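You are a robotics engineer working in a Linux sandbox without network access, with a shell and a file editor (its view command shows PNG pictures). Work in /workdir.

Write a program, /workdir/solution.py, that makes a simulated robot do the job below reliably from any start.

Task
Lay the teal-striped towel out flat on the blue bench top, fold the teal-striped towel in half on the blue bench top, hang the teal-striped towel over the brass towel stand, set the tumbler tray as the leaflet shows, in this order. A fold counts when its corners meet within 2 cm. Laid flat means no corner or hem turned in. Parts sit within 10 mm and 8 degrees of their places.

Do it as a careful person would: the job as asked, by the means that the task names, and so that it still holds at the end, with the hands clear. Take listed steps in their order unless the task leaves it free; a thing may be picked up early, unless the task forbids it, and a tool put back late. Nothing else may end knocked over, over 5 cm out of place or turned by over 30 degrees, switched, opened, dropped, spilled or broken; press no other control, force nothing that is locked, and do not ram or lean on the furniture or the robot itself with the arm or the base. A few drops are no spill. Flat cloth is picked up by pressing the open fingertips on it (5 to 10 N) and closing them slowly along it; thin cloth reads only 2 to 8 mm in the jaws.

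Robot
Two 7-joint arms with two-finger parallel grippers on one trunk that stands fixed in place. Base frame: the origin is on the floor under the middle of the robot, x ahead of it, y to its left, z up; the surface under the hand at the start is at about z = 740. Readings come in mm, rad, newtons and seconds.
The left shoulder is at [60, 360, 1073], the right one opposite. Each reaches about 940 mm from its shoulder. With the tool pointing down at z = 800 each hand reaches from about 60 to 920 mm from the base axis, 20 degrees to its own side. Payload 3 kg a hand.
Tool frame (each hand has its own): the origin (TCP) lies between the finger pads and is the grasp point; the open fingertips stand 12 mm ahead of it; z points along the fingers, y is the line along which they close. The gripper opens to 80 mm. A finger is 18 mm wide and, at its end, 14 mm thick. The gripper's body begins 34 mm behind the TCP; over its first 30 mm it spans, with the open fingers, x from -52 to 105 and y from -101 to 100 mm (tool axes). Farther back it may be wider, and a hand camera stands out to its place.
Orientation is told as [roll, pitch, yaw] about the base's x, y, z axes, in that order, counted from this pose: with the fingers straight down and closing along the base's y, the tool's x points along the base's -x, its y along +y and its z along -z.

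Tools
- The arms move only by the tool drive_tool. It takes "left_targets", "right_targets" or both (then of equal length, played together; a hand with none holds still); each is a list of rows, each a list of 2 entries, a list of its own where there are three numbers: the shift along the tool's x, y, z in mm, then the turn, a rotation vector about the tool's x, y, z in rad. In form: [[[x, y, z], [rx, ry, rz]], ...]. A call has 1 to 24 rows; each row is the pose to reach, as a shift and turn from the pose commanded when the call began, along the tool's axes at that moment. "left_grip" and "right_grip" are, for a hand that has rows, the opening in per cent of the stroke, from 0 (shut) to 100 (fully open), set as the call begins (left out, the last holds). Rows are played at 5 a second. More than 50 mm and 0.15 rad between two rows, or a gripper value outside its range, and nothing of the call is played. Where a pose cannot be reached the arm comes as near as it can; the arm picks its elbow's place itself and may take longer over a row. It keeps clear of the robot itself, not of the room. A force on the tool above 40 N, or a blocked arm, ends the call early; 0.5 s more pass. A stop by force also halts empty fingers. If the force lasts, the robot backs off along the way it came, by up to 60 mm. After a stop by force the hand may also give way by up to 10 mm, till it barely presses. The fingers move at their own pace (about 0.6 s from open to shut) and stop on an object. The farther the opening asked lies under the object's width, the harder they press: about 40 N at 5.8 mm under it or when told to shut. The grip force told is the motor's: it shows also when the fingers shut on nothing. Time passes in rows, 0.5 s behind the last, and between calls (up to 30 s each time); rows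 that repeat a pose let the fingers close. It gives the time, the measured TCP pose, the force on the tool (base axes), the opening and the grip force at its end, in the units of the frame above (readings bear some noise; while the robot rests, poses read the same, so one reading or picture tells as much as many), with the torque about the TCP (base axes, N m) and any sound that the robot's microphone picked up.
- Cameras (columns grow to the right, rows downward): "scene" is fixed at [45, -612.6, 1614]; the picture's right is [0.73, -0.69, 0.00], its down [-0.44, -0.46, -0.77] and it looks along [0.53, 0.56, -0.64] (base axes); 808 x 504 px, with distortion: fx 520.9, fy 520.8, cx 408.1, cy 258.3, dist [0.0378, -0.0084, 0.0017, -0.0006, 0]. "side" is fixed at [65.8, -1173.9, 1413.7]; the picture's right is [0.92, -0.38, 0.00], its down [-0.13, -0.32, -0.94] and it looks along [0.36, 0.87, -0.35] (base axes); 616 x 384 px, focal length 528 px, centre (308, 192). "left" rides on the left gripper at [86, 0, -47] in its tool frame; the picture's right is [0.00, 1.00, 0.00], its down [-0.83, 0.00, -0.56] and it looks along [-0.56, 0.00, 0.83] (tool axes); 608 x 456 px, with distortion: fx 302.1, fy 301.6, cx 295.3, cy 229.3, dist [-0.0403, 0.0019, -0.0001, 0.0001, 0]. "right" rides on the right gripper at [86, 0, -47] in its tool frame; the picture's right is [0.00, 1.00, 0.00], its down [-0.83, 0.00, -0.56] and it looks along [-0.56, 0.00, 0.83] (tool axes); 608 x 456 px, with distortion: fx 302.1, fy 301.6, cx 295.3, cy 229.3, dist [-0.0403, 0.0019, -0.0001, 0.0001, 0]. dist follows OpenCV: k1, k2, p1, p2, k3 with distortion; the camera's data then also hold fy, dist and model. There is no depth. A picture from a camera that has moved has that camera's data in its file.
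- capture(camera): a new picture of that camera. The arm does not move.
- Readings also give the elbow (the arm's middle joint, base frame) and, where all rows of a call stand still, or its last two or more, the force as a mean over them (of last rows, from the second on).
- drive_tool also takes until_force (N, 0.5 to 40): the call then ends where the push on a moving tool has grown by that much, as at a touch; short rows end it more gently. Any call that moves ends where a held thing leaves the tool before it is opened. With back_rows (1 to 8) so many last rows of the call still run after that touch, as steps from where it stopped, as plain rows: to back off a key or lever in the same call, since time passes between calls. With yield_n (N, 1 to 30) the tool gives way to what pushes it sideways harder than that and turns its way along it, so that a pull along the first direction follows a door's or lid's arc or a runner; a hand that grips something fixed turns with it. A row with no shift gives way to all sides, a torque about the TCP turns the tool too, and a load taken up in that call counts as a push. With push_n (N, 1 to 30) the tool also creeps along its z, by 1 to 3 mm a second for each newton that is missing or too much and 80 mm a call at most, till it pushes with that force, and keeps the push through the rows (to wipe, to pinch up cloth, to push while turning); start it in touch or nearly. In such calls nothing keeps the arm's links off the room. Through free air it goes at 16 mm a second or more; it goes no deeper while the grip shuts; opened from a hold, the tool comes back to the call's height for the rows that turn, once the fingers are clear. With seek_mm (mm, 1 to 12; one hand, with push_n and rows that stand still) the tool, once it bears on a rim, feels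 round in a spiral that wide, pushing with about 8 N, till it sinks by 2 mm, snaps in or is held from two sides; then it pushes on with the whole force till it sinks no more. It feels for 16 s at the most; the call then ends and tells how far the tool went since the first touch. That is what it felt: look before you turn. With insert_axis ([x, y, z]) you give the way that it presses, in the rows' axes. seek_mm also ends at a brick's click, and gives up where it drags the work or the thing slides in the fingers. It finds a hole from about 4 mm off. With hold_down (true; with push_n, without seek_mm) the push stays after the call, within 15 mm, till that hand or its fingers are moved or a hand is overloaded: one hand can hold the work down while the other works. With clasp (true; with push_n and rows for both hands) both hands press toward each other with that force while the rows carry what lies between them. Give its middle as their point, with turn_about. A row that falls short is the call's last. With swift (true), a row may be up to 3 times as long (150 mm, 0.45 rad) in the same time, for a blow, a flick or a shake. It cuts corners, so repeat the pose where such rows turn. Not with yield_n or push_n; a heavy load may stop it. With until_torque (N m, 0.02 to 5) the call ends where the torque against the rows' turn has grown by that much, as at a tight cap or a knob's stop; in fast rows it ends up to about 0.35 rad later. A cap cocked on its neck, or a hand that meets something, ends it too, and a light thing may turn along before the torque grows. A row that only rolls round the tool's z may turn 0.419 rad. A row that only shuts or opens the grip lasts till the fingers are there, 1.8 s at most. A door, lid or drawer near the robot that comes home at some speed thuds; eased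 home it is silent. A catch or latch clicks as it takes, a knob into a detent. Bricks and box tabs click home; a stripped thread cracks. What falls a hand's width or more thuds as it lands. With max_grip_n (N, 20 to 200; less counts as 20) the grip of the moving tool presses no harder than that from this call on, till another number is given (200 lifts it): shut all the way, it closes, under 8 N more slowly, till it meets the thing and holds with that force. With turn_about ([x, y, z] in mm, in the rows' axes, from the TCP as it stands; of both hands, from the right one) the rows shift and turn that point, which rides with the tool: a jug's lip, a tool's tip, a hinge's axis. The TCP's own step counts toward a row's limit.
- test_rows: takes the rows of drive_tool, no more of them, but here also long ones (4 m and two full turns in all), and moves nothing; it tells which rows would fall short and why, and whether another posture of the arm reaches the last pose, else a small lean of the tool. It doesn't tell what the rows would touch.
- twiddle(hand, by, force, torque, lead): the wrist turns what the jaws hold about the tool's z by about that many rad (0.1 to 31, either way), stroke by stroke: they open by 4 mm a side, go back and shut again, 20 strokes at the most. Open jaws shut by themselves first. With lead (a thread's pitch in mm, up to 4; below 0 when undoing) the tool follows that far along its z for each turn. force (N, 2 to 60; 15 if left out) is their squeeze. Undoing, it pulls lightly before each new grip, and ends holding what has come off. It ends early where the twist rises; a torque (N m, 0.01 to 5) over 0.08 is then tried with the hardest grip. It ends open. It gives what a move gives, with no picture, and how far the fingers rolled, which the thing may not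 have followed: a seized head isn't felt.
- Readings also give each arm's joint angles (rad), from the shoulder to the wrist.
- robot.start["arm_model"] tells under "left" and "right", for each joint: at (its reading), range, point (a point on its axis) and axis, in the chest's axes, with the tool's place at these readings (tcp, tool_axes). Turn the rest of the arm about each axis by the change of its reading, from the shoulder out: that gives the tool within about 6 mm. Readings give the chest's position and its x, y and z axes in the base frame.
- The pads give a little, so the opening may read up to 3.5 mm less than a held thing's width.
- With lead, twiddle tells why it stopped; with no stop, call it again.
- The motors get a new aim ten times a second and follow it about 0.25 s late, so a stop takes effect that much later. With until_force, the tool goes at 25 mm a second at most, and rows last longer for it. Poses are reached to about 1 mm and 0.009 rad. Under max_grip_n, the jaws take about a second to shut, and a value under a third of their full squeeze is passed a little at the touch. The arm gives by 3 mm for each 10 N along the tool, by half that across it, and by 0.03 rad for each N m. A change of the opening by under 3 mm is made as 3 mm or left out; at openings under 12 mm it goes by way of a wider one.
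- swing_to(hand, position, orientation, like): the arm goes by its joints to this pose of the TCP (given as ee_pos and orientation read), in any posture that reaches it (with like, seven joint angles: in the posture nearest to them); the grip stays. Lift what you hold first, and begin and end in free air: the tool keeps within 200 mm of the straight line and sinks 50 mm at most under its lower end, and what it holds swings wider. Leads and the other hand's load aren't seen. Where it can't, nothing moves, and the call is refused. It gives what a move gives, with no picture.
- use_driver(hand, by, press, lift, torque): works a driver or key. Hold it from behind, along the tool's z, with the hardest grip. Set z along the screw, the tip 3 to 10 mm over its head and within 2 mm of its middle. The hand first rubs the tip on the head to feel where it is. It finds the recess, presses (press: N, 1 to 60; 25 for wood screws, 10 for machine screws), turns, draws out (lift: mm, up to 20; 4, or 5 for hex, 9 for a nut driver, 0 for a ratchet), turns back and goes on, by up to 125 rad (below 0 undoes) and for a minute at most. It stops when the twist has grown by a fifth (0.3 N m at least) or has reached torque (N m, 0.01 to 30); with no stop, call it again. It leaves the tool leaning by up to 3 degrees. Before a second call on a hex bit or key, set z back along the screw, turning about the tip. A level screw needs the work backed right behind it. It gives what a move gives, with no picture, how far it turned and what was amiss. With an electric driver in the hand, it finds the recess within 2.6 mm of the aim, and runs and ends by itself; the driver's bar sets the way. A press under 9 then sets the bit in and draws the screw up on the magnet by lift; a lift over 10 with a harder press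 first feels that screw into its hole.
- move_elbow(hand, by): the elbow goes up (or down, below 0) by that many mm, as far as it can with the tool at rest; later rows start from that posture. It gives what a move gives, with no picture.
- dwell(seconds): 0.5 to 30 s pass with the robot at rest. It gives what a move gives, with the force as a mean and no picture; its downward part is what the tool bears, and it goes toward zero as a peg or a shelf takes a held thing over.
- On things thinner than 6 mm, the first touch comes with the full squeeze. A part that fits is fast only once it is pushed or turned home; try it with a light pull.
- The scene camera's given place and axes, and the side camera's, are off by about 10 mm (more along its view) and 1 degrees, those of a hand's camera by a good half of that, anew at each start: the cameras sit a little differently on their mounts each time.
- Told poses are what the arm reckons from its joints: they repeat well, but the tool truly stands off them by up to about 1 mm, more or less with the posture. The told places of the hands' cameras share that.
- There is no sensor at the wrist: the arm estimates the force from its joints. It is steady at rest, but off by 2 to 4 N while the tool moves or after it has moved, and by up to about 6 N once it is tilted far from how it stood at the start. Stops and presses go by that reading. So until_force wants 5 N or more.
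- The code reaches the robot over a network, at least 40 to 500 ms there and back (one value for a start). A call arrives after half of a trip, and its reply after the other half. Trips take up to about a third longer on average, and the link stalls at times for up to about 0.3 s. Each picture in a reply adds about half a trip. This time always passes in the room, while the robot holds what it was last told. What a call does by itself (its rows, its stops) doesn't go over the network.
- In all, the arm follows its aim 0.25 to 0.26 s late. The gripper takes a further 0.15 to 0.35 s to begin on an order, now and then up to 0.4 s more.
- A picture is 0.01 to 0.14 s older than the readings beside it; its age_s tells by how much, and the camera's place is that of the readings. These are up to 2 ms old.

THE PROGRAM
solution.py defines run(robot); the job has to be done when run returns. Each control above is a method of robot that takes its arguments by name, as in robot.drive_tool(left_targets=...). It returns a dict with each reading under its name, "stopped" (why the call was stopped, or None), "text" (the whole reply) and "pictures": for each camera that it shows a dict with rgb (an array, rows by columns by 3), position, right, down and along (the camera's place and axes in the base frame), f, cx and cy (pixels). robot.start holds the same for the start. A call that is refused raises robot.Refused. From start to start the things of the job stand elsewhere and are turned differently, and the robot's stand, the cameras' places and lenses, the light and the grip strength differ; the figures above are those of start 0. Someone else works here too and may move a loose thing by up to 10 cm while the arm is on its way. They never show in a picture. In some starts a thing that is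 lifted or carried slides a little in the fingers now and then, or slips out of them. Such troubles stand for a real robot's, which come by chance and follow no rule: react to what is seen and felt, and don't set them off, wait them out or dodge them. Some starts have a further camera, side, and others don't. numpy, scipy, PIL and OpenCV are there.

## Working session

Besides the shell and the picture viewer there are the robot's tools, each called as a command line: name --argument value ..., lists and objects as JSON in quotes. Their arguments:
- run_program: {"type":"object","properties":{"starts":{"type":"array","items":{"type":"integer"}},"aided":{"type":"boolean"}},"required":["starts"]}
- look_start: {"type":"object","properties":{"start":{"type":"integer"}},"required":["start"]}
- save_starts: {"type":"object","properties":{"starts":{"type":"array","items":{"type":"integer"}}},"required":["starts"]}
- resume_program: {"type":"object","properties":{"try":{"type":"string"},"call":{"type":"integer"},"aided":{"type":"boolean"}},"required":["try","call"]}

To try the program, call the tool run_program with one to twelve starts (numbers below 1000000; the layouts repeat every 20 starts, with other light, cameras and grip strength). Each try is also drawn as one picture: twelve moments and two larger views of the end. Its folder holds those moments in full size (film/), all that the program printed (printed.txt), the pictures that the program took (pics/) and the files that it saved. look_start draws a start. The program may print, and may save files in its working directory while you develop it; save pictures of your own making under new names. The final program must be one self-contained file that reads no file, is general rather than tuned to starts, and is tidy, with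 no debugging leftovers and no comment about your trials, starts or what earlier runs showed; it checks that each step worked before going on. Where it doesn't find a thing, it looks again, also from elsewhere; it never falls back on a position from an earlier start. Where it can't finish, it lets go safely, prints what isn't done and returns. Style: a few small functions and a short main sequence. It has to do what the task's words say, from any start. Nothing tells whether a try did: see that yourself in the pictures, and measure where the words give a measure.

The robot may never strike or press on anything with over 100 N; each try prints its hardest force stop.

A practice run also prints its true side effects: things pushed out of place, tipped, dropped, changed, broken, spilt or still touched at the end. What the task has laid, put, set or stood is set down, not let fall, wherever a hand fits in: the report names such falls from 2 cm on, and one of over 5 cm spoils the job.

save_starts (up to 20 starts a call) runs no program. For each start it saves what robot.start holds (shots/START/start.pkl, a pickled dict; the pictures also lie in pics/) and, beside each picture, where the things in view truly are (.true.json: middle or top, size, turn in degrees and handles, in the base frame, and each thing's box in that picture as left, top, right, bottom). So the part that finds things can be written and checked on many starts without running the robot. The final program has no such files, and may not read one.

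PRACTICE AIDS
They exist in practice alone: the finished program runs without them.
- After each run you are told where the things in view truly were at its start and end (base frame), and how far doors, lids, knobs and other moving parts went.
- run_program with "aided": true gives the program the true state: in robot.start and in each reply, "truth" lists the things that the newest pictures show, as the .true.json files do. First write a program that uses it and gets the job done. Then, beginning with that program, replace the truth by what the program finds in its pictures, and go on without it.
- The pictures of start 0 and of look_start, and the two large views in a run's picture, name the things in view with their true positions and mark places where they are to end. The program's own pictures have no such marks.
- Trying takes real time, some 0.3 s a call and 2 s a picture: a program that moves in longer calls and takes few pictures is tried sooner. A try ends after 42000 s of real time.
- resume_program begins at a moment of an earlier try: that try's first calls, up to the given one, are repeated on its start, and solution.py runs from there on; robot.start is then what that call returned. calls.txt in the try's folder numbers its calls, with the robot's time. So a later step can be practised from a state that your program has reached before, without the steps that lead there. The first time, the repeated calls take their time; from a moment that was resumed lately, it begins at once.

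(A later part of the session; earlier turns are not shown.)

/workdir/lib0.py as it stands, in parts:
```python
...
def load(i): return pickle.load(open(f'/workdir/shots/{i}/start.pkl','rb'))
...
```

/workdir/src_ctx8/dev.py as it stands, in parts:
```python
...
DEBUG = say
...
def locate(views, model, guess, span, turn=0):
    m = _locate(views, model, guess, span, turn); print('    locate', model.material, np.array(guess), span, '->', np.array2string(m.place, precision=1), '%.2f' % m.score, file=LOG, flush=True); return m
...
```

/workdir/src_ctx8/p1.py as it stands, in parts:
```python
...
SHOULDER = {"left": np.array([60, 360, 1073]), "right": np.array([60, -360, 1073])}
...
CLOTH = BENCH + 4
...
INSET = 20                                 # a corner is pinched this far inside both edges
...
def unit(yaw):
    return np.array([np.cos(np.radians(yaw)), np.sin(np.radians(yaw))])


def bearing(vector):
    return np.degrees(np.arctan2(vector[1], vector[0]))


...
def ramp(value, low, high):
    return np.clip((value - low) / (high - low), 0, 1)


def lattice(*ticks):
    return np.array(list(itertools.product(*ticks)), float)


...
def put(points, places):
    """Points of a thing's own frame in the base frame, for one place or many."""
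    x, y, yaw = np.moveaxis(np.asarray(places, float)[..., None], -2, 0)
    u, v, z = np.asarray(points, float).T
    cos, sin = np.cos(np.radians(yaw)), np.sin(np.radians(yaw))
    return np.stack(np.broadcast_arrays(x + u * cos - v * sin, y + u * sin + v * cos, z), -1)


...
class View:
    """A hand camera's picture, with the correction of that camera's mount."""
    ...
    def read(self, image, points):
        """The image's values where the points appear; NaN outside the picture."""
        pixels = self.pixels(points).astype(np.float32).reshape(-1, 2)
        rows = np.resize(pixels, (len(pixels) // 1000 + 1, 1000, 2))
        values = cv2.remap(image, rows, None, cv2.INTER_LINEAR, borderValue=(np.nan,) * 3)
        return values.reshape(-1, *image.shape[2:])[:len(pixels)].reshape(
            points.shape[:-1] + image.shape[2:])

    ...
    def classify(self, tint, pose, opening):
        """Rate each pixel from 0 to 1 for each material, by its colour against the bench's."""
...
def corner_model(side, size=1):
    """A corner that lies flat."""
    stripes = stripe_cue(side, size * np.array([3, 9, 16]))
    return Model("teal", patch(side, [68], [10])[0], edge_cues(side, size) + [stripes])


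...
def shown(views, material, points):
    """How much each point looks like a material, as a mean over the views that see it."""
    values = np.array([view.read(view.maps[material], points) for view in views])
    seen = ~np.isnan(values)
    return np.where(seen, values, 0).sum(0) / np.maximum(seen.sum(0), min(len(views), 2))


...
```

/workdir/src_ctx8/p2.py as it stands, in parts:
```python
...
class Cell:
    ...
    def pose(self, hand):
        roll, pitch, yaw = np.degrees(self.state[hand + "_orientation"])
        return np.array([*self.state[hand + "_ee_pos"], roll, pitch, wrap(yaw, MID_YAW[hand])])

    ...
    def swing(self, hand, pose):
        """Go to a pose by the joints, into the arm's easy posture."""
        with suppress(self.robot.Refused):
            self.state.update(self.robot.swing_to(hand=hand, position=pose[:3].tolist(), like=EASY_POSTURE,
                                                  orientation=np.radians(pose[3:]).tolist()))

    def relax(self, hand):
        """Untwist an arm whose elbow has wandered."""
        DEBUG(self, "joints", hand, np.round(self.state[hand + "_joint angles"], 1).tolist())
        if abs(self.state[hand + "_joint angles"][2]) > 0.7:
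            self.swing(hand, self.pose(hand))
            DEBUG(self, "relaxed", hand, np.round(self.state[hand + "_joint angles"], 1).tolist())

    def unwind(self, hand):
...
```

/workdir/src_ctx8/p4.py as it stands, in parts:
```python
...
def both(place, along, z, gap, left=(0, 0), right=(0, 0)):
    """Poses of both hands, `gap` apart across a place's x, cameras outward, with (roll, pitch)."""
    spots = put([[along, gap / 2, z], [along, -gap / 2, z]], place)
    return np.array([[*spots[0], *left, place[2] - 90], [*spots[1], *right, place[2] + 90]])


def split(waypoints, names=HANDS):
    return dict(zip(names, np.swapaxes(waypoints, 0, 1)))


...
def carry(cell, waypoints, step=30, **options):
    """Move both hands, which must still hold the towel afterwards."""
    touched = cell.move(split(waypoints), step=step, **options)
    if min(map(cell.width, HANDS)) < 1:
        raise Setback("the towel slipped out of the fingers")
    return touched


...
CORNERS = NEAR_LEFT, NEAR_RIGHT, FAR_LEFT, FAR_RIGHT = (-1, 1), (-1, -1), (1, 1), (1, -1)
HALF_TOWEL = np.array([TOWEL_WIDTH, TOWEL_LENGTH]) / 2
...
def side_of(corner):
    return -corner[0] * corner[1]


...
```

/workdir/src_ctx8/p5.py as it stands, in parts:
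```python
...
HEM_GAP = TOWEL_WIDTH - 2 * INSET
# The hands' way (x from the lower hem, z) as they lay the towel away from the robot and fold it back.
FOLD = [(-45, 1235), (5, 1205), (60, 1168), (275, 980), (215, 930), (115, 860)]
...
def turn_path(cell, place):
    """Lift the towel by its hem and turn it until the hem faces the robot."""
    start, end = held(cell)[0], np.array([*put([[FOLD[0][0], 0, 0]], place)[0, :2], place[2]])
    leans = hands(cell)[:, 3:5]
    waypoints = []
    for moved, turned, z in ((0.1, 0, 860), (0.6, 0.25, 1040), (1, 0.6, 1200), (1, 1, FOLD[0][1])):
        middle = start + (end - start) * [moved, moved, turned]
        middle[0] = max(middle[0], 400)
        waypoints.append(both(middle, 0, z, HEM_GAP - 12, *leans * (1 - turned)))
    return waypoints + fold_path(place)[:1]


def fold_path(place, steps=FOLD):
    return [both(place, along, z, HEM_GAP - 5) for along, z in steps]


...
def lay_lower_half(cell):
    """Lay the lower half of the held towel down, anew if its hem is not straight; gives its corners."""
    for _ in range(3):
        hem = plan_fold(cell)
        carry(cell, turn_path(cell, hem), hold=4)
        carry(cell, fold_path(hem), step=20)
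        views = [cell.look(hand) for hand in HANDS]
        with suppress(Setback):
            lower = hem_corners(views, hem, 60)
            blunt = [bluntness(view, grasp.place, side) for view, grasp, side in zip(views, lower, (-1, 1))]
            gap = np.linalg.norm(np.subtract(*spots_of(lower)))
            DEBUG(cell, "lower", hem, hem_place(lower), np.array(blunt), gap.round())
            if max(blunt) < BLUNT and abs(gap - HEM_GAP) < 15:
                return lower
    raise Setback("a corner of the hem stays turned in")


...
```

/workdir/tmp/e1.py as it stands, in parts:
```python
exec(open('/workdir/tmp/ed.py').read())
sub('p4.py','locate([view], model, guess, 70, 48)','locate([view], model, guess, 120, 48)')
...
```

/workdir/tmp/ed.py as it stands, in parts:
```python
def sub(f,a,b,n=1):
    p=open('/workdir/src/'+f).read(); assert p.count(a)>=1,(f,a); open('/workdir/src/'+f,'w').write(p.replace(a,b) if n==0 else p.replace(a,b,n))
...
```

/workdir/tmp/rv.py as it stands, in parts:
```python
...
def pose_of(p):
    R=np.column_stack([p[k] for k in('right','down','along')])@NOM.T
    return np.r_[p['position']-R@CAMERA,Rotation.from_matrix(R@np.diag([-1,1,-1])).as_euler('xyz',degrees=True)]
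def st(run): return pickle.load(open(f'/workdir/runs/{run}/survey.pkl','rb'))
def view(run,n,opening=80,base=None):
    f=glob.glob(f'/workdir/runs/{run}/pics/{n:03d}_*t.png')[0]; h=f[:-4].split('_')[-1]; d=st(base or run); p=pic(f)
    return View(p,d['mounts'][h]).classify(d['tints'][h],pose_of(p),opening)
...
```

run_program --starts '[3,23,43,63,83,103]'

```text
start 3: the program ran to its end; ended at 98 s after 36 calls; force stops 0; side effects: none; picture: runs/053_start3/film.png
truly, at the start (base frame, mm): teal-striped towel middle [614.0, 87.0, 760.0], its own corners [[484.0, 23.0, 743.0], [598.0, 62.0, 743.0], [721.0, 75.0, 762.0], [536.0, 245.0, 744.0]], 33% lying open; blue bench top top [815.0, 20.0, 740.0], turned -90.0 degrees; tumbler tray middle [548.0, -314.0, 744.0], turned 85.0 degrees; round mat middle [838.0, -199.0, 784.0], turned -18.0 degrees; tooth glass middle [678.0, -288.0, 783.0], turned -87.0 degrees; round mat middle [824.0, -241.0, 784.0], turned -18.0 degrees; tooth glass middle [719.0, -385.0, 783.0], turned -122.0 degrees
truly, at the end (base frame, mm): teal-striped towel middle [614.0, 87.0, 760.0], its own corners [[484.0, 23.0, 743.0], [598.0, 62.0, 743.0], [721.0, 75.0, 762.0], [536.0, 245.0, 744.0]], 33% lying open; blue bench top top [815.0, 20.0, 740.0], turned -90.0 degrees; tumbler tray middle [548.0, -314.0, 744.0], turned 85.0 degrees; round mat middle [838.0, -199.0, 784.0], turned -18.0 degrees; tooth glass middle [678.0, -288.0, 783.0], turned -87.0 degrees; round mat middle [824.0, -241.0, 784.0], turned -18.0 degrees; tooth glass middle [719.0, -385.0, 783.0], turned -122.0 degrees; coaster rack middle [833.0, -220.0, 757.0], turned -108.0 degrees
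/workdir/runs/053_start3
geo 0
== base
lean   l  89 [0.5, 0.4, 0.1, 2.8, -0.9, -0.5, 1.4]
right  l  89 [0.5, 0.4, 0.1, 2.8, -0.9, -0.5, 1.4] r   1 [0.7, 0.5, 0.0, 2.1, -0.3, 0.4, -2.0]
turn 0 l 179 [-0.9, 0.5, 1.4, 2.8, -1.0, 0.2, 1.2] r  -6
turn 1 l 217 [-1.3, 0.9, 2.1, 2.7, -0.8, 1.1, 0.8] r  -5
turn 2 l 275 [-1.5, 1.2, 2.4, 2.4, -0.7, 1.8, 0.2] r  -2
turn 3 l 281 [-1.4, 1.3, 2.4, 2.1, -0.8, 2.0, -0.5] r  -0
turn 4 l 304 [-1.5, 1.4, 2.7, 2.4, -0.6, 2.1, -0.3] r  23
far    l 281 [-1.2, 1.4, 1.8, 2.1, -1.3, 1.6, -0.7] r  -8 [0.6, 0.5, 0.1, 1.6, -0.0, 1.0, -0.9]
== shift
lean   l  89 [0.2, 0.3, 0.4, 2.8, -0.9, -0.2, 1.4]
right  l  89 [0.2, 0.3, 0.4, 2.8, -0.9, -0.2, 1.4] r  12 [0.8, 0.5, -0.1, 2.1, -0.3, 0.4, -2.0]
turn 0 l 159 [-1.1, 0.5, 1.6, 2.9, -0.9, 0.4, 1.0] r   7
turn 1 l 214 [-1.5, 0.9, 2.2, 2.7, -0.8, 1.1, 0.7] r   1
turn 2 l 268 [-1.6, 1.2, 2.4, 2.4, -0.7, 1.7, 0.1] r  -1
turn 3 l 277 [-1.4, 1.2, 2.4, 2.1, -0.8, 2.0, -0.6] r  -0
turn 4 l 299 [-1.6, 1.4, 2.7, 2.4, -0.5, 2.1, -0.4] r  11
far    l 279 [-1.2, 1.4, 1.7, 2.1, -1.3, 1.6, -0.7] r   5 [0.7, 0.5, -0.0, 1.6, 0.0, 1.0, -0.9]
== fwd
lean   l 183 [-0.2, 0.5, 0.7, 2.8, -0.9, -0.2, 1.3]
right  l 183 [-0.2, 0.5, 0.7, 2.8, -0.9, -0.2, 1.3] r  29 [0.9, 0.5, -0.2, 2.1, -0.1, 0.4, -2.1]
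turn 0 l 193 [-0.9, 0.6, 1.5, 2.8, -0.8, 0.3, 1.1] r  21
turn 1 l 210 [-1.3, 0.8, 2.1, 2.6, -0.8, 1.1, 0.8] r  11
turn 2 l 266 [-1.5, 1.1, 2.3, 2.4, -0.7, 1.7, 0.1] r   5
turn 3 l 270 [-1.4, 1.2, 2.3, 2.0, -0.8, 2.0, -0.6] r   2
turn 4 l 301 [-1.6, 1.4, 2.7, 2.4, -0.5, 2.1, -0.4] r  -1
far    l 280 [-1.2, 1.4, 1.8, 2.1, -1.3, 1.6, -0.7] r  23 [0.9, 0.5, -0.2, 1.6, 0.1, 1.0, -1.0]

start 23: the program ran to its end; ended at 99 s after 36 calls; force stops 0; side effects: none; picture: runs/053_start23/film.png
truly, at the start (base frame, mm): teal-striped towel middle [614.0, 87.0, 760.0], its own corners [[484.0, 23.0, 743.0], [598.0, 62.0, 743.0], [721.0, 75.0, 762.0], [536.0, 245.0, 744.0]], 33% lying open; blue bench top top [815.0, 20.0, 740.0], turned -90.0 degrees; tumbler tray middle [548.0, -314.0, 744.0], turned 85.0 degrees; round mat middle [838.0, -199.0, 784.0], turned -18.0 degrees; tooth glass middle [678.0, -289.0, 783.0], turned -87.0 degrees; round mat middle [824.0, -241.0, 784.0], turned -18.0 degrees; tooth glass middle [719.0, -385.0, 783.0], turned -122.0 degrees
truly, at the end (base frame, mm): teal-striped towel middle [614.0, 87.0, 760.0], its own corners [[484.0, 23.0, 743.0], [598.0, 62.0, 743.0], [721.0, 75.0, 762.0], [536.0, 245.0, 744.0]], 33% lying open; blue bench top top [815.0, 20.0, 740.0], turned -90.0 degrees; tumbler tray middle [548.0, -314.0, 744.0], turned 85.0 degrees; round mat middle [838.0, -199.0, 784.0], turned -18.0 degrees; tooth glass middle [678.0, -289.0, 783.0], turned -87.0 degrees; round mat middle [824.0, -241.0, 784.0], turned -18.0 degrees; tooth glass middle [719.0, -385.0, 783.0], turned -122.0 degrees; coaster rack middle [833.0, -221.0, 757.0], turned -108.0 degrees
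/workdir/runs/053_start23
geo 1
== base
lean   l  67 [0.6, 0.5, 0.1, 2.6, -0.7, -0.4, 1.6]
right  l  67 [0.6, 0.5, 0.1, 2.6, -0.7, -0.4, 1.6] r   7 [0.6, 0.5, -0.1, 2.2, -0.8, 0.4, -1.5]
turn 0 l 180 [-0.5, 0.6, 1.2, 2.6, -0.8, 0.3, 1.2] r -20
turn 1 l 183 [-1.0, 0.7, 2.0, 2.5, -0.7, 1.0, 0.9] r  -7
turn 2 l 246 [-1.2, 1.0, 2.3, 2.3, -0.7, 1.6, 0.3] r  13
turn 3 l 263 [-1.2, 1.1, 2.3, 2.0, -0.8, 1.9, -0.4] r  33
turn 4 l 272 [-1.3, 1.3, 2.6, 2.4, -0.5, 1.9, -0.1] r 112
far    l 276 [-1.1, 1.3, 1.7, 2.1, -1.3, 1.6, -0.5] r -24 [0.2, 0.3, 0.3, 2.0, -0.1, 0.9, -1.0]
== shift
lean   l  85 [0.3, 0.4, 0.4, 2.6, -0.7, -0.1, 1.5]
right  l  85 [0.3, 0.4, 0.4, 2.6, -0.7, -0.1, 1.5] r -23 [0.4, 0.5, 0.2, 2.1, -0.9, 0.4, -1.4]
turn 0 l 145 [-0.5, 0.4, 1.2, 2.6, -0.6, 0.4, 0.9] r -37
turn 1 l 171 [-1.2, 0.6, 2.1, 2.6, -0.7, 1.0, 0.7] r -10
turn 2 l 232 [-1.3, 1.0, 2.3, 2.3, -0.6, 1.6, 0.2] r  23
turn 3 l 252 [-1.2, 1.1, 2.3, 2.1, -0.7, 1.8, -0.4] r  53
turn 4 l 257 [-1.4, 1.2, 2.7, 2.4, -0.5, 1.9, -0.1] r 152
far    l 265 [-1.1, 1.2, 1.7, 2.1, -1.2, 1.4, -0.5] r -46 [-0.0, 0.3, 0.6, 2.0, -0.2, 0.9, -0.9]
== fwd
lean   l 150 [0.1, 0.6, 0.6, 2.6, -0.6, -0.2, 1.4]
right  l 151 [0.1, 0.6, 0.6, 2.6, -0.6, -0.2, 1.4] r -56 [0.1, 0.5, 0.4, 2.1, -1.1, 0.5, -1.3]
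turn 0 l 190 [-0.5, 0.6, 1.2, 2.5, -0.7, 0.4, 1.1] r -73
turn 1 l 171 [-1.0, 0.6, 1.9, 2.5, -0.7, 1.0, 0.8] r -41
turn 2 l 233 [-1.3, 0.9, 2.3, 2.2, -0.7, 1.6, 0.3] r  15
turn 3 l 249 [-1.2, 1.1, 2.2, 2.0, -0.8, 1.9, -0.5] r  63
turn 4 l 262 [-1.3, 1.2, 2.7, 2.4, -0.5, 1.9, -0.1] r 195
far    l 271 [-1.1, 1.2, 1.7, 2.1, -1.2, 1.5, -0.5] r -82 [-0.3, 0.4, 0.9, 2.0, -0.4, 1.0, -0.8]

start 43: the program ran to its end; ended at 99 s after 35 calls; force stops 0; side effects: none; picture: runs/053_start43/film.png
truly, at the start (base frame, mm): teal-striped towel middle [614.0, 87.0, 760.0], its own corners [[484.0, 23.0, 743.0], [598.0, 62.0, 743.0], [721.0, 75.0, 762.0], [536.0, 245.0, 744.0]], 33% lying open; blue bench top top [815.0, 20.0, 740.0], turned -90.0 degrees; tumbler tray middle [548.0, -314.0, 744.0], turned 85.0 degrees; round mat middle [838.0, -199.0, 784.0], turned -18.0 degrees; tooth glass middle [678.0, -288.0, 783.0], turned -87.0 degrees; round mat middle [824.0, -241.0, 784.0], turned -18.0 degrees; tooth glass middle [719.0, -385.0, 783.0], turned -122.0 degrees
truly, at the end (base frame, mm): teal-striped towel middle [614.0, 87.0, 760.0], its own corners [[484.0, 23.0, 743.0], [598.0, 62.0, 743.0], [721.0, 75.0, 762.0], [536.0, 245.0, 744.0]], 33% lying open; blue bench top top [815.0, 20.0, 740.0], turned -90.0 degrees; tumbler tray middle [548.0, -314.0, 744.0], turned 85.0 degrees; round mat middle [838.0, -199.0, 784.0], turned -18.0 degrees; tooth glass middle [678.0, -288.0, 783.0], turned -87.0 degrees; round mat middle [824.0, -241.0, 784.0], turned -18.0 degrees; tooth glass middle [719.0, -385.0, 783.0], turned -122.0 degrees
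/workdir/runs/053_start43
geo 2
== base
lean   l  41 [1.1, 0.6, 0.1, 2.2, -0.6, -0.3, 1.8]
right  l  40 [1.1, 0.6, 0.1, 2.2, -0.6, -0.3, 1.8] r  27 [0.7, 0.3, -0.3, 2.6, 0.1, 0.1, -2.8]
turn 0 l 115 [0.4, 0.5, 0.7, 2.2, -0.6, 0.3, 1.4] r  22
turn 1 l  63 [0.0, 0.2, 1.1, 2.1, -0.3, 0.9, 0.9] r  -8
turn 2 l -97 [-0.0, -0.4, 0.8, 2.1, 0.3, 1.3, -0.3] r -28
turn 3 l -58 [0.0, -0.4, 0.5, 2.0, 0.2, 1.5, -1.1] r -16
turn 4 l-169 [0.2, -0.9, 0.5, 2.3, 0.4, 1.7, -1.0] r  37
far    l  28 [-0.1, 0.2, 0.6, 2.1, -0.1, 0.9, -1.0] r   3 [0.6, 0.1, -0.2, 2.2, 0.0, 0.8, -1.2]
== shift
lean   l  77 [0.8, 0.6, 0.3, 2.3, -0.7, 0.1, 1.8]
right  l  77 [0.8, 0.6, 0.3, 2.3, -0.7, 0.1, 1.8] r  41 [0.8, 0.3, -0.3, 2.6, 0.2, 0.1, -2.9]
turn 0 l 112 [0.3, 0.5, 0.8, 2.3, -0.5, 0.4, 1.2] r  42
turn 1 l  37 [-0.1, 0.1, 1.2, 2.2, -0.2, 0.9, 0.6] r -19
turn 2 l -97 [-0.0, -0.4, 0.7, 2.1, 0.3, 1.4, -0.4] r -53
turn 3 l -58 [0.0, -0.4, 0.5, 2.0, 0.2, 1.5, -1.1] r -42
turn 4 l-168 [0.2, -0.9, 0.5, 2.3, 0.4, 1.7, -1.0] r -12
far    l  27 [-0.1, 0.2, 0.6, 2.1, -0.1, 0.9, -1.0] r  10 [0.8, 0.1, -0.4, 2.2, 0.0, 0.8, -1.2]
== fwd
lean   l 108 [0.7, 0.7, 0.4, 2.2, -0.6, -0.1, 1.7]
right  l 108 [0.7, 0.7, 0.4, 2.2, -0.6, -0.1, 1.7] r  66 [1.0, 0.3, -0.5, 2.6, 0.5, 0.1, -3.2]
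an arm did not reach its pose l 135 [0.4, 0.6, 0.7, 2.2, -0.6, 0.2, 1.5] [ 268. -196.  834.  -22.    6.    0.] [ 515. -210.  850.    0.    7.  176.]

start 63: the program ran to its end; ended at 100 s after 36 calls; force stops 0; side effects: none; picture: runs/053_start63/film.png
truly, at the start (base frame, mm): teal-striped towel middle [614.0, 87.0, 760.0], its own corners [[484.0, 23.0, 743.0], [598.0, 62.0, 743.0], [721.0, 75.0, 762.0], [536.0, 245.0, 744.0]], 33% lying open; blue bench top top [815.0, 20.0, 740.0], turned -90.0 degrees; tumbler tray middle [548.0, -314.0, 744.0], turned 85.0 degrees; round mat middle [838.0, -199.0, 784.0], turned -18.0 degrees; tooth glass middle [678.0, -289.0, 783.0], turned -87.0 degrees; round mat middle [824.0, -241.0, 784.0], turned -18.0 degrees; tooth glass middle [719.0, -385.0, 783.0], turned -122.0 degrees
truly, at the end (base frame, mm): teal-striped towel middle [614.0, 87.0, 760.0], its own corners [[484.0, 23.0, 743.0], [598.0, 62.0, 743.0], [721.0, 75.0, 762.0], [536.0, 245.0, 744.0]], 33% lying open; blue bench top top [815.0, 20.0, 740.0], turned -90.0 degrees; tumbler tray middle [548.0, -314.0, 744.0], turned 85.0 degrees; round mat middle [838.0, -199.0, 784.0], turned -18.0 degrees; tooth glass middle [678.0, -289.0, 783.0], turned -87.0 degrees; round mat middle [824.0, -241.0, 784.0], turned -18.0 degrees; tooth glass middle [719.0, -385.0, 783.0], turned -122.0 degrees; coaster rack middle [833.0, -221.0, 757.0], turned -108.0 degrees
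/workdir/runs/053_start63
geo 3
== base
lean   l -35 [1.4, 0.2, -0.3, 2.6, 2.3, 0.3, -1.0]
right  l -36 [1.4, 0.2, -0.3, 2.6, 2.3, 0.3, -1.0] r-112 [0.1, 0.6, 0.7, 2.1, -1.3, 0.5, -1.6]
turn 0 l  -4 [1.4, -0.0, -0.3, 2.8, 1.1, 0.2, -0.0] r-112
turn 1 l   9 [0.8, -0.5, -0.1, 2.8, -0.0, 0.9, 0.4] r -96
turn 2 l  83 [0.8, -0.8, -0.3, 2.5, -0.2, 1.4, -0.3] r -41
turn 3 l 148 [1.0, -0.7, -0.6, 2.2, -0.4, 1.6, -1.0] r   3
turn 4 l 171 [0.9, -1.1, -0.3, 2.5, -0.3, 1.8, -0.9] r 132
far    l -57 [1.3, 0.2, -1.2, 2.2, 0.2, 0.9, -1.6] r-101 [-0.0, 0.7, 0.9, 1.6, -0.5, 1.1, -0.6]
== shift
lean   l  37 [0.8, 0.3, -0.2, 2.9, -0.9, -0.4, 1.7]
right  l  36 [0.8, 0.3, -0.2, 2.9, -0.9, -0.3, 1.7] r -94 [0.2, 0.6, 0.6, 2.1, -1.2, 0.5, -1.6]
turn 0 l -87 [-0.2, -0.3, 1.3, 2.9, 1.1, 0.4, -0.2] r -91
turn 1 l-173 [-0.1, -0.8, 0.8, 2.7, 0.6, 1.1, -0.3] r -71
turn 2 l-121 [-0.1, -0.8, 0.4, 2.5, 0.3, 1.5, -0.9] r -25
turn 3 l -36 [-0.1, -0.6, 0.2, 2.2, 0.1, 1.5, -1.5] r   2
turn 4 l -76 [-0.0, -1.1, 0.1, 2.5, 0.1, 1.7, -1.5] r 113
far    l   5 [-0.1, 0.1, 0.2, 2.2, -0.0, 0.8, -1.5] r -86 [0.0, 0.6, 0.8, 1.6, -0.5, 1.1, -0.6]
== fwd
lean   l 109 [0.3, 0.4, 0.3, 2.8, -0.9, -0.5, 1.6]
right  l 109 [0.3, 0.4, 0.3, 2.8, -0.9, -0.5, 1.6] r -78 [0.3, 0.6, 0.5, 2.1, -1.2, 0.4, -1.6]
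turn 0 l 204 [-0.9, 0.6, 1.4, 2.8, -1.0, 0.3, 1.4] r -79
turn 1 l 224 [-1.3, 0.8, 2.0, 2.6, -0.8, 1.2, 0.9] r -69
turn 2 l 274 [-1.4, 1.2, 2.3, 2.4, -0.7, 1.7, 0.2] r -35
turn 3 l 274 [-1.3, 1.2, 2.3, 2.0, -0.9, 2.0, -0.6] r -17
turn 4 l 305 [-1.5, 1.4, 2.7, 2.4, -0.6, 2.1, -0.3] r  93
far    l 282 [-1.2, 1.4, 1.8, 2.1, -1.3, 1.7, -0.7] r -70 [0.1, 0.6, 0.6, 1.6, -0.4, 1.1, -0.7]

start 83: the program ran to its end; ended at 87 s after 35 calls; force stops 0; side effects: none; picture: runs/053_start83/film.png
truly, at the start (base frame, mm): teal-striped towel middle [614.0, 87.0, 760.0], its own corners [[484.0, 23.0, 743.0], [598.0, 62.0, 743.0], [721.0, 75.0, 762.0], [536.0, 245.0, 744.0]], 33% lying open; blue bench top top [815.0, 20.0, 740.0], turned -90.0 degrees; tumbler tray middle [548.0, -314.0, 744.0], turned 85.0 degrees; round mat middle [838.0, -199.0, 784.0], turned -18.0 degrees; tooth glass middle [678.0, -288.0, 783.0], turned -87.0 degrees; round mat middle [824.0, -241.0, 784.0], turned -18.0 degrees; tooth glass middle [719.0, -385.0, 783.0], turned -122.0 degrees
truly, at the end (base frame, mm): teal-striped towel middle [614.0, 87.0, 760.0], its own corners [[484.0, 23.0, 743.0], [598.0, 62.0, 743.0], [721.0, 75.0, 762.0], [536.0, 245.0, 744.0]], 33% lying open; blue bench top top [815.0, 20.0, 740.0], turned -90.0 degrees; tumbler tray middle [548.0, -314.0, 744.0], turned 85.0 degrees; round mat middle [838.0, -199.0, 784.0], turned -18.0 degrees; tooth glass middle [678.0, -288.0, 783.0], turned -87.0 degrees; round mat middle [824.0, -241.0, 784.0], turned -18.0 degrees; tooth glass middle [719.0, -385.0, 783.0], turned -122.0 degrees
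/workdir/runs/053_start83
geo 4
== base
lean   l  52 [0.8, 0.6, 0.1, 2.3, -0.6, -0.3, 1.8]
right  l  52 [0.8, 0.6, 0.1, 2.3, -0.6, -0.3, 1.7] r  25 [0.6, 0.4, -0.2, 2.4, -0.0, 0.2, -2.7]
turn 0 l 147 [0.1, 0.6, 0.9, 2.3, -0.6, 0.3, 1.2] r  22
turn 1 l  93 [-0.6, 0.3, 1.7, 2.3, -0.4, 0.9, 0.8] r  -3
turn 2 l 201 [-1.1, 0.8, 2.2, 2.2, -0.6, 1.5, 0.4] r -11
turn 3 l 239 [-1.1, 1.0, 2.2, 2.0, -0.7, 1.8, -0.3] r  -2
turn 4 l 243 [-1.2, 1.1, 2.6, 2.3, -0.5, 1.8, -0.0] r  54
far    l 258 [-1.0, 1.1, 1.6, 2.1, -1.1, 1.4, -0.4] r   2 [0.5, 0.1, -0.1, 2.2, 0.0, 0.9, -1.1]
== shift
lean   l  82 [0.6, 0.5, 0.4, 2.4, -0.7, 0.0, 1.8]
right  l  83 [0.6, 0.5, 0.4, 2.4, -0.7, 0.0, 1.8] r  39 [0.7, 0.4, -0.3, 2.4, 0.1, 0.2, -2.8]
turn 0 l 132 [-0.0, 0.5, 1.0, 2.4, -0.6, 0.4, 1.0] r  39
turn 1 l  95 [-0.8, 0.3, 1.8, 2.3, -0.4, 0.9, 0.7] r -10
turn 2 l 201 [-1.2, 0.8, 2.2, 2.2, -0.6, 1.5, 0.3] r -31
turn 3 l 231 [-1.1, 0.9, 2.2, 2.0, -0.7, 1.8, -0.4] r -23
turn 4 l 231 [-1.3, 1.1, 2.6, 2.3, -0.5, 1.8, -0.0] r  10
far    l 248 [-1.0, 1.0, 1.6, 2.1, -1.1, 1.3, -0.5] r  11 [0.7, 0.1, -0.3, 2.2, 0.0, 0.9, -1.1]
== fwd
lean   l 128 [0.4, 0.7, 0.5, 2.3, -0.6, -0.1, 1.7]
right  l 128 [0.4, 0.7, 0.5, 2.3, -0.6, -0.1, 1.7] r  62 [0.9, 0.4, -0.4, 2.4, 0.3, 0.2, -2.9]
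an arm did not reach its pose l 130 [0.4, 0.7, 0.5, 2.3, -0.6, -0.1, 1.6] [ 321. -148.  802.  -28.    8.   11.] [ 548. -168.  826.    0.   10.  177.]

start 103: the program ran to its end; ended at 90 s after 36 calls; force stops 0; side effects: none; picture: runs/053_start103/film.png
truly, at the start (base frame, mm): teal-striped towel middle [614.0, 87.0, 760.0], its own corners [[484.0, 23.0, 743.0], [598.0, 62.0, 743.0], [721.0, 75.0, 762.0], [536.0, 245.0, 744.0]], 33% lying open; blue bench top top [815.0, 20.0, 740.0], turned -90.0 degrees; tumbler tray middle [548.0, -314.0, 744.0], turned 85.0 degrees; round mat middle [838.0, -199.0, 784.0], turned -18.0 degrees; tooth glass middle [678.0, -288.0, 783.0], turned -87.0 degrees; round mat middle [824.0, -241.0, 784.0], turned -18.0 degrees; tooth glass middle [719.0, -385.0, 783.0], turned -122.0 degrees
truly, at the end (base frame, mm): teal-striped towel middle [614.0, 87.0, 760.0], its own corners [[484.0, 23.0, 743.0], [598.0, 62.0, 743.0], [721.0, 75.0, 762.0], [536.0, 245.0, 744.0]], 33% lying open; blue bench top top [815.0, 20.0, 740.0], turned -90.0 degrees; tumbler tray middle [548.0, -314.0, 744.0], turned 85.0 degrees; round mat middle [838.0, -199.0, 784.0], turned -18.0 degrees; tooth glass middle [678.0, -288.0, 783.0], turned -87.0 degrees; round mat middle [824.0, -241.0, 784.0], turned -18.0 degrees; tooth glass middle [719.0, -385.0, 783.0], turned -122.0 degrees; tray leaflet middle [1027.0, -46.0, 873.0], turned -96.0 degrees; coaster rack middle [833.0, -220.0, 757.0], turned -108.0 degrees
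/workdir/runs/053_start103
geo 5
== base
lean   l 154 [-0.1, 0.7, 0.8, 2.1, -0.2, 0.2, 0.7]
right  l 154 [-0.1, 0.7, 0.8, 2.1, -0.2, 0.2, 0.7] r  -4 [0.3, 0.8, 0.0, 1.6, -0.2, 0.6, -2.7]
turn 0 l 132 [-0.0, 0.7, 0.8, 2.0, -0.3, 0.5, 0.6] r   5
turn 1 l  60 [-0.1, 0.3, 0.9, 2.0, -0.3, 1.0, 0.4] r   2
turn 2 l -90 [-0.2, -0.4, 0.7, 2.2, 0.3, 1.3, -0.7] r  -0
turn 3 l -67 [-0.2, -0.5, 0.4, 2.1, 0.2, 1.5, -1.4] r   5
turn 4 l -67 [-0.2, -0.5, 0.4, 2.1, 0.2, 1.5, -1.4] r   5
far    l  39 [-0.1, 0.6, 0.4, 1.4, -0.2, 1.1, -1.3] r  -0 [0.5, 1.0, 0.0, 0.8, -0.0, 1.4, -1.1]
== shift
lean   l 110 [0.0, 0.6, 0.7, 2.1, -0.2, 0.4, 0.7]
right  l 110 [0.0, 0.6, 0.7, 2.1, -0.2, 0.4, 0.7] r  18 [0.4, 0.8, -0.1, 1.6, 0.0, 0.6, -2.8]
turn 0 l 115 [-0.0, 0.6, 0.7, 2.0, -0.3, 0.6, 0.5] r  29
turn 1 l  52 [-0.2, 0.2, 0.9, 2.1, -0.2, 0.9, 0.2] r  22
turn 2 l -86 [-0.3, -0.4, 0.7, 2.2, 0.3, 1.3, -0.8] r   5
turn 3 l -70 [-0.2, -0.5, 0.4, 2.1, 0.2, 1.5, -1.4] r  -1
turn 4 l -68 [-0.2, -0.5, 0.4, 2.1, 0.2, 1.5, -1.5] r  -2
far    l  40 [-0.1, 0.6, 0.4, 1.4, -0.2, 1.1, -1.3] r   8 [0.5, 1.0, -0.2, 0.8, 0.1, 1.4, -1.2]
== fwd
lean   l 156 [-0.1, 0.7, 0.8, 2.0, -0.1, 0.4, 0.6]
right  l 156 [-0.1, 0.7, 0.8, 2.0, -0.1, 0.4, 0.6] r-102 [-0.2, 0.9, 0.6, 1.5, -0.8, 0.8, -2.3]
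turn 0 l 130 [0.0, 0.7, 0.8, 2.0, -0.2, 0.6, 0.6] r -96
turn 1 l  59 [-0.1, 0.3, 0.9, 2.0, -0.3, 1.0, 0.4] r -84
turn 2 l -87 [-0.2, -0.4, 0.6, 2.2, 0.3, 1.3, -0.7] r -32
turn 3 l -59 [-0.2, -0.5, 0.4, 2.1, 0.2, 1.5, -1.4] r  38
turn 4 l -62 [-0.2, -0.5, 0.3, 2.1, 0.2, 1.5, -1.4] r  51
far    l  40 [-0.1, 0.7, 0.4, 1.4, -0.2, 1.1, -1.3] r -30 [0.2, 1.1, 0.6, 0.7, -0.6, 1.5, -1.0]
```

```bash
cd /workdir && cat tmp/ed.py && cat tmp/rv.py && cat tmp/t4.py && python3 - <<'EOF'
exec(open('/workdir/tmp/ed.py').read())
sub('p2.py', '''    def relax(self, hand):
        """Untwist an arm whose elbow has wandered."""
        DEBUG(self, "joints", hand, np.round(self.state[hand + "_joint angles"], 1).tolist())
        if abs(self.state[hand + "_joint angles"][2]) > 0.7:
            self.swing(hand, self.pose(hand))
            DEBUG(self, "relaxed", hand, np.round(self.state[hand + "_joint angles"], 1).tolist())
''', '''    def raise_elbow(self, hand):
        """Bring back an elbow that has swung out sideways, with the hand at rest."""
        elbow, tool = (self.state[hand + part] - SHOULDER[hand] for part in ("_elbow", "_ee_pos"))
        if abs(elbow[:2] @ unit(bearing(tool) + 90)) > 70:
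            with suppress(self.robot.Refused):
                self.state.update(self.robot.move_elbow(hand=hand, by=300))

    def relax(self, hand):
        """Untwist the upper arm of a free hand."""
        if abs(self.state[hand + "_joint angles"][2]) > 0.7:
            self.swing(hand, self.pose(hand))
''')
sub('p5.py', '''    for moved, turned, z in ((0.1, 0, 860), (0.6, 0.25, 1040), (1, 0.6, 1200), (1, 1, FOLD[0][1])):
        middle = start + (end - start) * [moved, moved, turned]
        middle[0] = max(middle[0], 400)
        waypoints.append(both(middle, 0, z, HEM_GAP - 12, *leans * (1 - turned)))
''', '''    for moved, turned, least_x, z, lean in TURN:
        middle = start + (end - start) * [moved, moved, turned]
        middle[0] = max(middle[0], least_x)
        waypoints.append(both(middle, 0, z, HEM_GAP - 12, *leans * lean))
''')
sub('p5.py', '''# The hands' way (x from''', '''# The hands' way as they lift the hem: the shares of their shift and turn, least x, z, the share of their lean.
TURN = [(0, 0.1, 400, 850, 0.7), (0.1, 0.3, 430, 910, 0), (0.6, 0.6, 430, 1170, 0), (1, 1, 430, 1235, 0)]
# The hands' way (x from''')
sub('p5.py', '''        carry(cell, turn_path(cell, hem), hold=4)
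        carry(cell, fold_path(hem), step=20)
''', '''        turn, lay = turn_path(cell, hem), fold_path(hem)
        carry(cell, turn[:2])
        cell.raise_elbow("left")
        carry(cell, turn[2:], hold=4)
        carry(cell, lay[:4], step=20)
        cell.raise_elbow("left")
        carry(cell, lay[4:], step=20)
''')
EOF
grep -n "raise_elbow" src/p*.py
```

```text
def sub(f,a,b,n=1):
    p=open('/workdir/src/'+f).read(); assert p.count(a)>=1,(f,a); open('/workdir/src/'+f,'w').write(p.replace(a,b) if n==0 else p.replace(a,b,n))
def between_(f,a,b,new):
    p=open('/workdir/src/'+f).read(); i=p.index(a); j=p.index(b,i+1) if b else len(p); open('/workdir/src/'+f,'w').write(p[:i]+new+p[j:])
# offline views of run pictures
import pickle,time,glob,json,sys
exec(''.join(open(f).read() for f in sorted(glob.glob('/workdir/src/p[1-9].py'))))
np.set_printoptions(precision=1,suppress=True,linewidth=200)
sys.path.insert(0,'/workdir'); from lib0 import pic
NOM=np.array([[0,1,0],[-0.829,0,-0.559],[-0.559,0,0.829]]).T
def pose_of(p):
    R=np.column_stack([p[k] for k in('right','down','along')])@NOM.T
    return np.r_[p['position']-R@CAMERA,Rotation.from_matrix(R@np.diag([-1,1,-1])).as_euler('xyz',degrees=True)]
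def st(run): return pickle.load(open(f'/workdir/runs/{run}/survey.pkl','rb'))
def view(run,n,opening=80,base=None):
    f=glob.glob(f'/workdir/runs/{run}/pics/{n:03d}_*t.png')[0]; h=f[:-4].split('_')[-1]; d=st(base or run); p=pic(f)
    return View(p,d['mounts'][h]).classify(d['tints'][h],pose_of(p),opening)
def ortho(v,c,hx=200,hy=300,res=1.0,z=CLOTH,name=None):
    xs=c[0]+np.arange(hx,-hx,-res); ys=c[1]+np.arange(hy,-hy,-res)
    P=lattice(xs,ys,[z]).reshape(len(xs),len(ys),3)
    im=np.nan_to_num(v.read(v.rgb.astype('f4') if name is None else v.maps[name]*255,P)).astype('u1')
    im=np.ascontiguousarray(im[...,::-1]) if name is None else cv2.cvtColor(im,cv2.COLOR_GRAY2BGR)
    def to(xy): return (int(round((ys[0]-xy[1])/res)),int(round((xs[0]-xy[0])/res)))
    return im,to
def tile(ims,cols,out='/workdir/tmp/s.png'):
    ims=list(ims)
    while len(ims)%cols: ims.append(ims[0]*0)
    cv2.imwrite(out,np.vstack([np.hstack(ims[i:i+cols]) for i in range(0,len(ims),cols)]))
exec(open('/workdir/tmp/rv.py').read())
r='049_start218'; d=st(r); print(d['tints']); ims=[]
for n in (58,96):
    v=view(r,n,0); c=np.array([d['front']+190,d['places']['stand'][1]-280])
    for name in (None,'cloth','teal','stripe'):
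        ims.append(ortho(v,c,200,300,1.4,name=name)[0])
    for p in ([446,94,CLOTH],[446,380,BENCH],[446,-200,BENCH],[640,94,BENCH],[446,94+172,CLOTH],[446,94-172,CLOTH]): print(n,p,v.read(v.rgb.astype('f4'),np.array([p],float)))
tile(ims,4)
src/p2.py:147:    def raise_elbow(self, hand):
src/p5.py:88:        cell.raise_elbow("left")
src/p5.py:91:        cell.raise_elbow("left")
```

```bash
cd /workdir && python3 tmp/t4.py
```

```text
{'left': array([-0. ,  0. , -0.1], dtype=float32), 'right': array([-0. ,  0. , -0.1], dtype=float32)}
58 [446, 94, 744] [[255.  255.  245.4]]
58 [446, 380, 740] [[123. 125. 115.]]
58 [446, -200, 740] [[58.  51.2 40.2]]
58 [640, 94, 740] [[126.9 128.2 117.2]]
58 [446, 266, 744] [[195.8 207.7 179. ]]
58 [446, -78, 744] [[144.7 179.  151.6]]
96 [446, 94, 744] [[255.  255.  240.9]]
96 [446, 380, 740] [[117.  119.3 108.9]]
96 [446, -200, 740] [[59.9 54.2 43.3]]
96 [640, 94, 740] [[123.3 125.3 113.3]]
96 [446, 266, 744] [[149.5 167.2 139.7]]
96 [446, -78, 744] [[169.8 195.1 168.6]]
```

View /workdir/tmp/s.png

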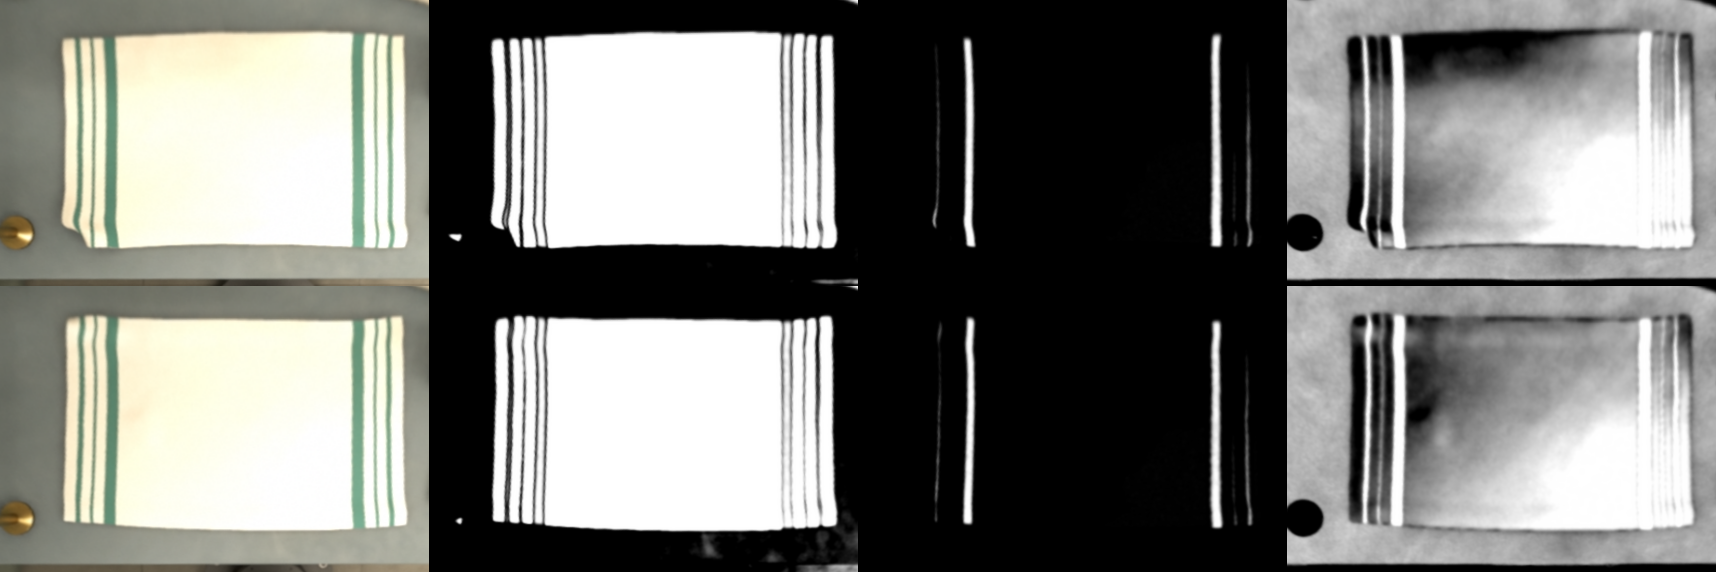

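```bash
cd /workdir && cat > tmp/t5.py <<'EOF'
exec(open('/workdir/tmp/rv.py').read())
import inspect,re
src=''.join(open(f).read() for f in sorted(glob.glob('/workdir/src/p[1-9].py')))
def variant(v,kind):
    logs=v.logs(); r=logs[...,0]
    dark=cv2.dilate(r,np.ones((51,51)))-r
    v.maps=dict(v.maps)
    if kind==1: v.maps['stripe']=(v.maps['stripe']*cv2.GaussianBlur(ramp(dark,0.05,0.2),(0,0),0.7)).astype('f4')
    if kind==2:
        dark=cv2.morphologyEx(r,cv2.MORPH_BLACKHAT,np.ones((41,41)))
        v.maps['stripe']=(v.maps['stripe']*cv2.GaussianBlur(ramp(dark,0.03,0.15),(0,0),0.7)).astype('f4')
    return v
def gained(run,n,g):
    f=glob.glob(f'/workdir/runs/{run}/pics/{n:03d}_*t.png')[0]; h=f[:-4].split('_')[-1]; d=st(run); p=pic(f)
    p['rgb']=np.clip(p['rgb'].astype('f4')*g,0,255).astype('u1')
    return View(p,d['mounts'][h]).classify(d['tints'][h],pose_of(p),0)
for run in sorted(glob.glob('/workdir/runs/049_*')):
    run=run.split('/')[-1]
    if run.endswith('218'): ns=[96]; tw=np.array([446,130,0.])
    else:
        tw=pickle.load(open(f'/workdir/runs/{run}/flat.pkl','rb'))['towel']; ns=[]
        for f in sorted(glob.glob(f'/workdir/runs/{run}/pics/0*_left.png'))[4:]:
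            p=pic(f)
            if p['position'][2]<1130: continue
            v=view(run,int(f.split('/')[-1][:3]),0)
            pts=put(lattice(range(-120,121,40),range(-220,221,40),[CLOTH]),tw)
            if shown([v],'cloth',pts).mean()>0.85: ns=[int(f.split('/')[-1][:3])]; break
    for n in ns:
        out=[]
        for g in (0.75,1,1.25):
            for kind in (0,1,2):
                v=variant(gained(run,n,g),kind)
                out.append(min(locate([v],corner_model(side_of(c)),np.array([*put([[*(np.array(c)*(HALF_TOWEL-INSET)),0]],tw)[0,:2],tw[2]-90*c[1]]),45,16).score for c in CORNERS))
        v=view(run,n,0); print(run,n,v.read(v.rgb.astype('f4'),np.array([[*tw[:2],CLOTH]]))[0],np.array2string(np.array(out).reshape(3,3),precision=2).replace('\n',''),flush=True)
EOF
time python3 tmp/t5.py
```

```text
049_start203 57 [211.1 211.5 202.4] [[0.78 0.77 0.77] [0.78 0.77 0.77] [0.78 0.77 0.78]]
049_start206 81 [234.3 222.6 199. ] [[0.76 0.78 0.78] [0.76 0.78 0.78] [0.44 0.77 0.78]]
049_start207 85 [254.7 254.7 229.3] [[0.51 0.83 0.83] [0.51 0.83 0.83] [0.4  0.81 0.83]]
049_start209 62 [212.8 200.  183.1] [[0.56 0.56 0.56] [0.56 0.56 0.56] [0.56 0.56 0.56]]
049_start211 58 [226.3 218.2 202.2] [[0.78 0.78 0.78] [0.78 0.78 0.78] [0.71 0.78 0.78]]
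049_start212 71 [240.6 235.8 212.6] [[0.69 0.69 0.69] [0.69 0.69 0.69] [0.51 0.68 0.69]]
049_start213 57 [254.1 254.3 226.2] [[0.76 0.87 0.87] [0.76 0.87 0.87] [0.56 0.87 0.87]]
049_start214 57 [203.8 192.9 176.9] [[0.73 0.73 0.74] [0.73 0.73 0.74] [0.73 0.73 0.74]]
049_start217 57 [242.2 230.1 220.6] [[0.83 0.84 0.84] [0.84 0.84 0.84] [0.7  0.83 0.84]]
049_start218 96 [255. 255. 237.] [[0.34 0.7  0.72] [0.35 0.7  0.72] [0.26 0.63 0.65]]
real	0m9.526s
user	0m9.391s
sys	0m0.261s
```

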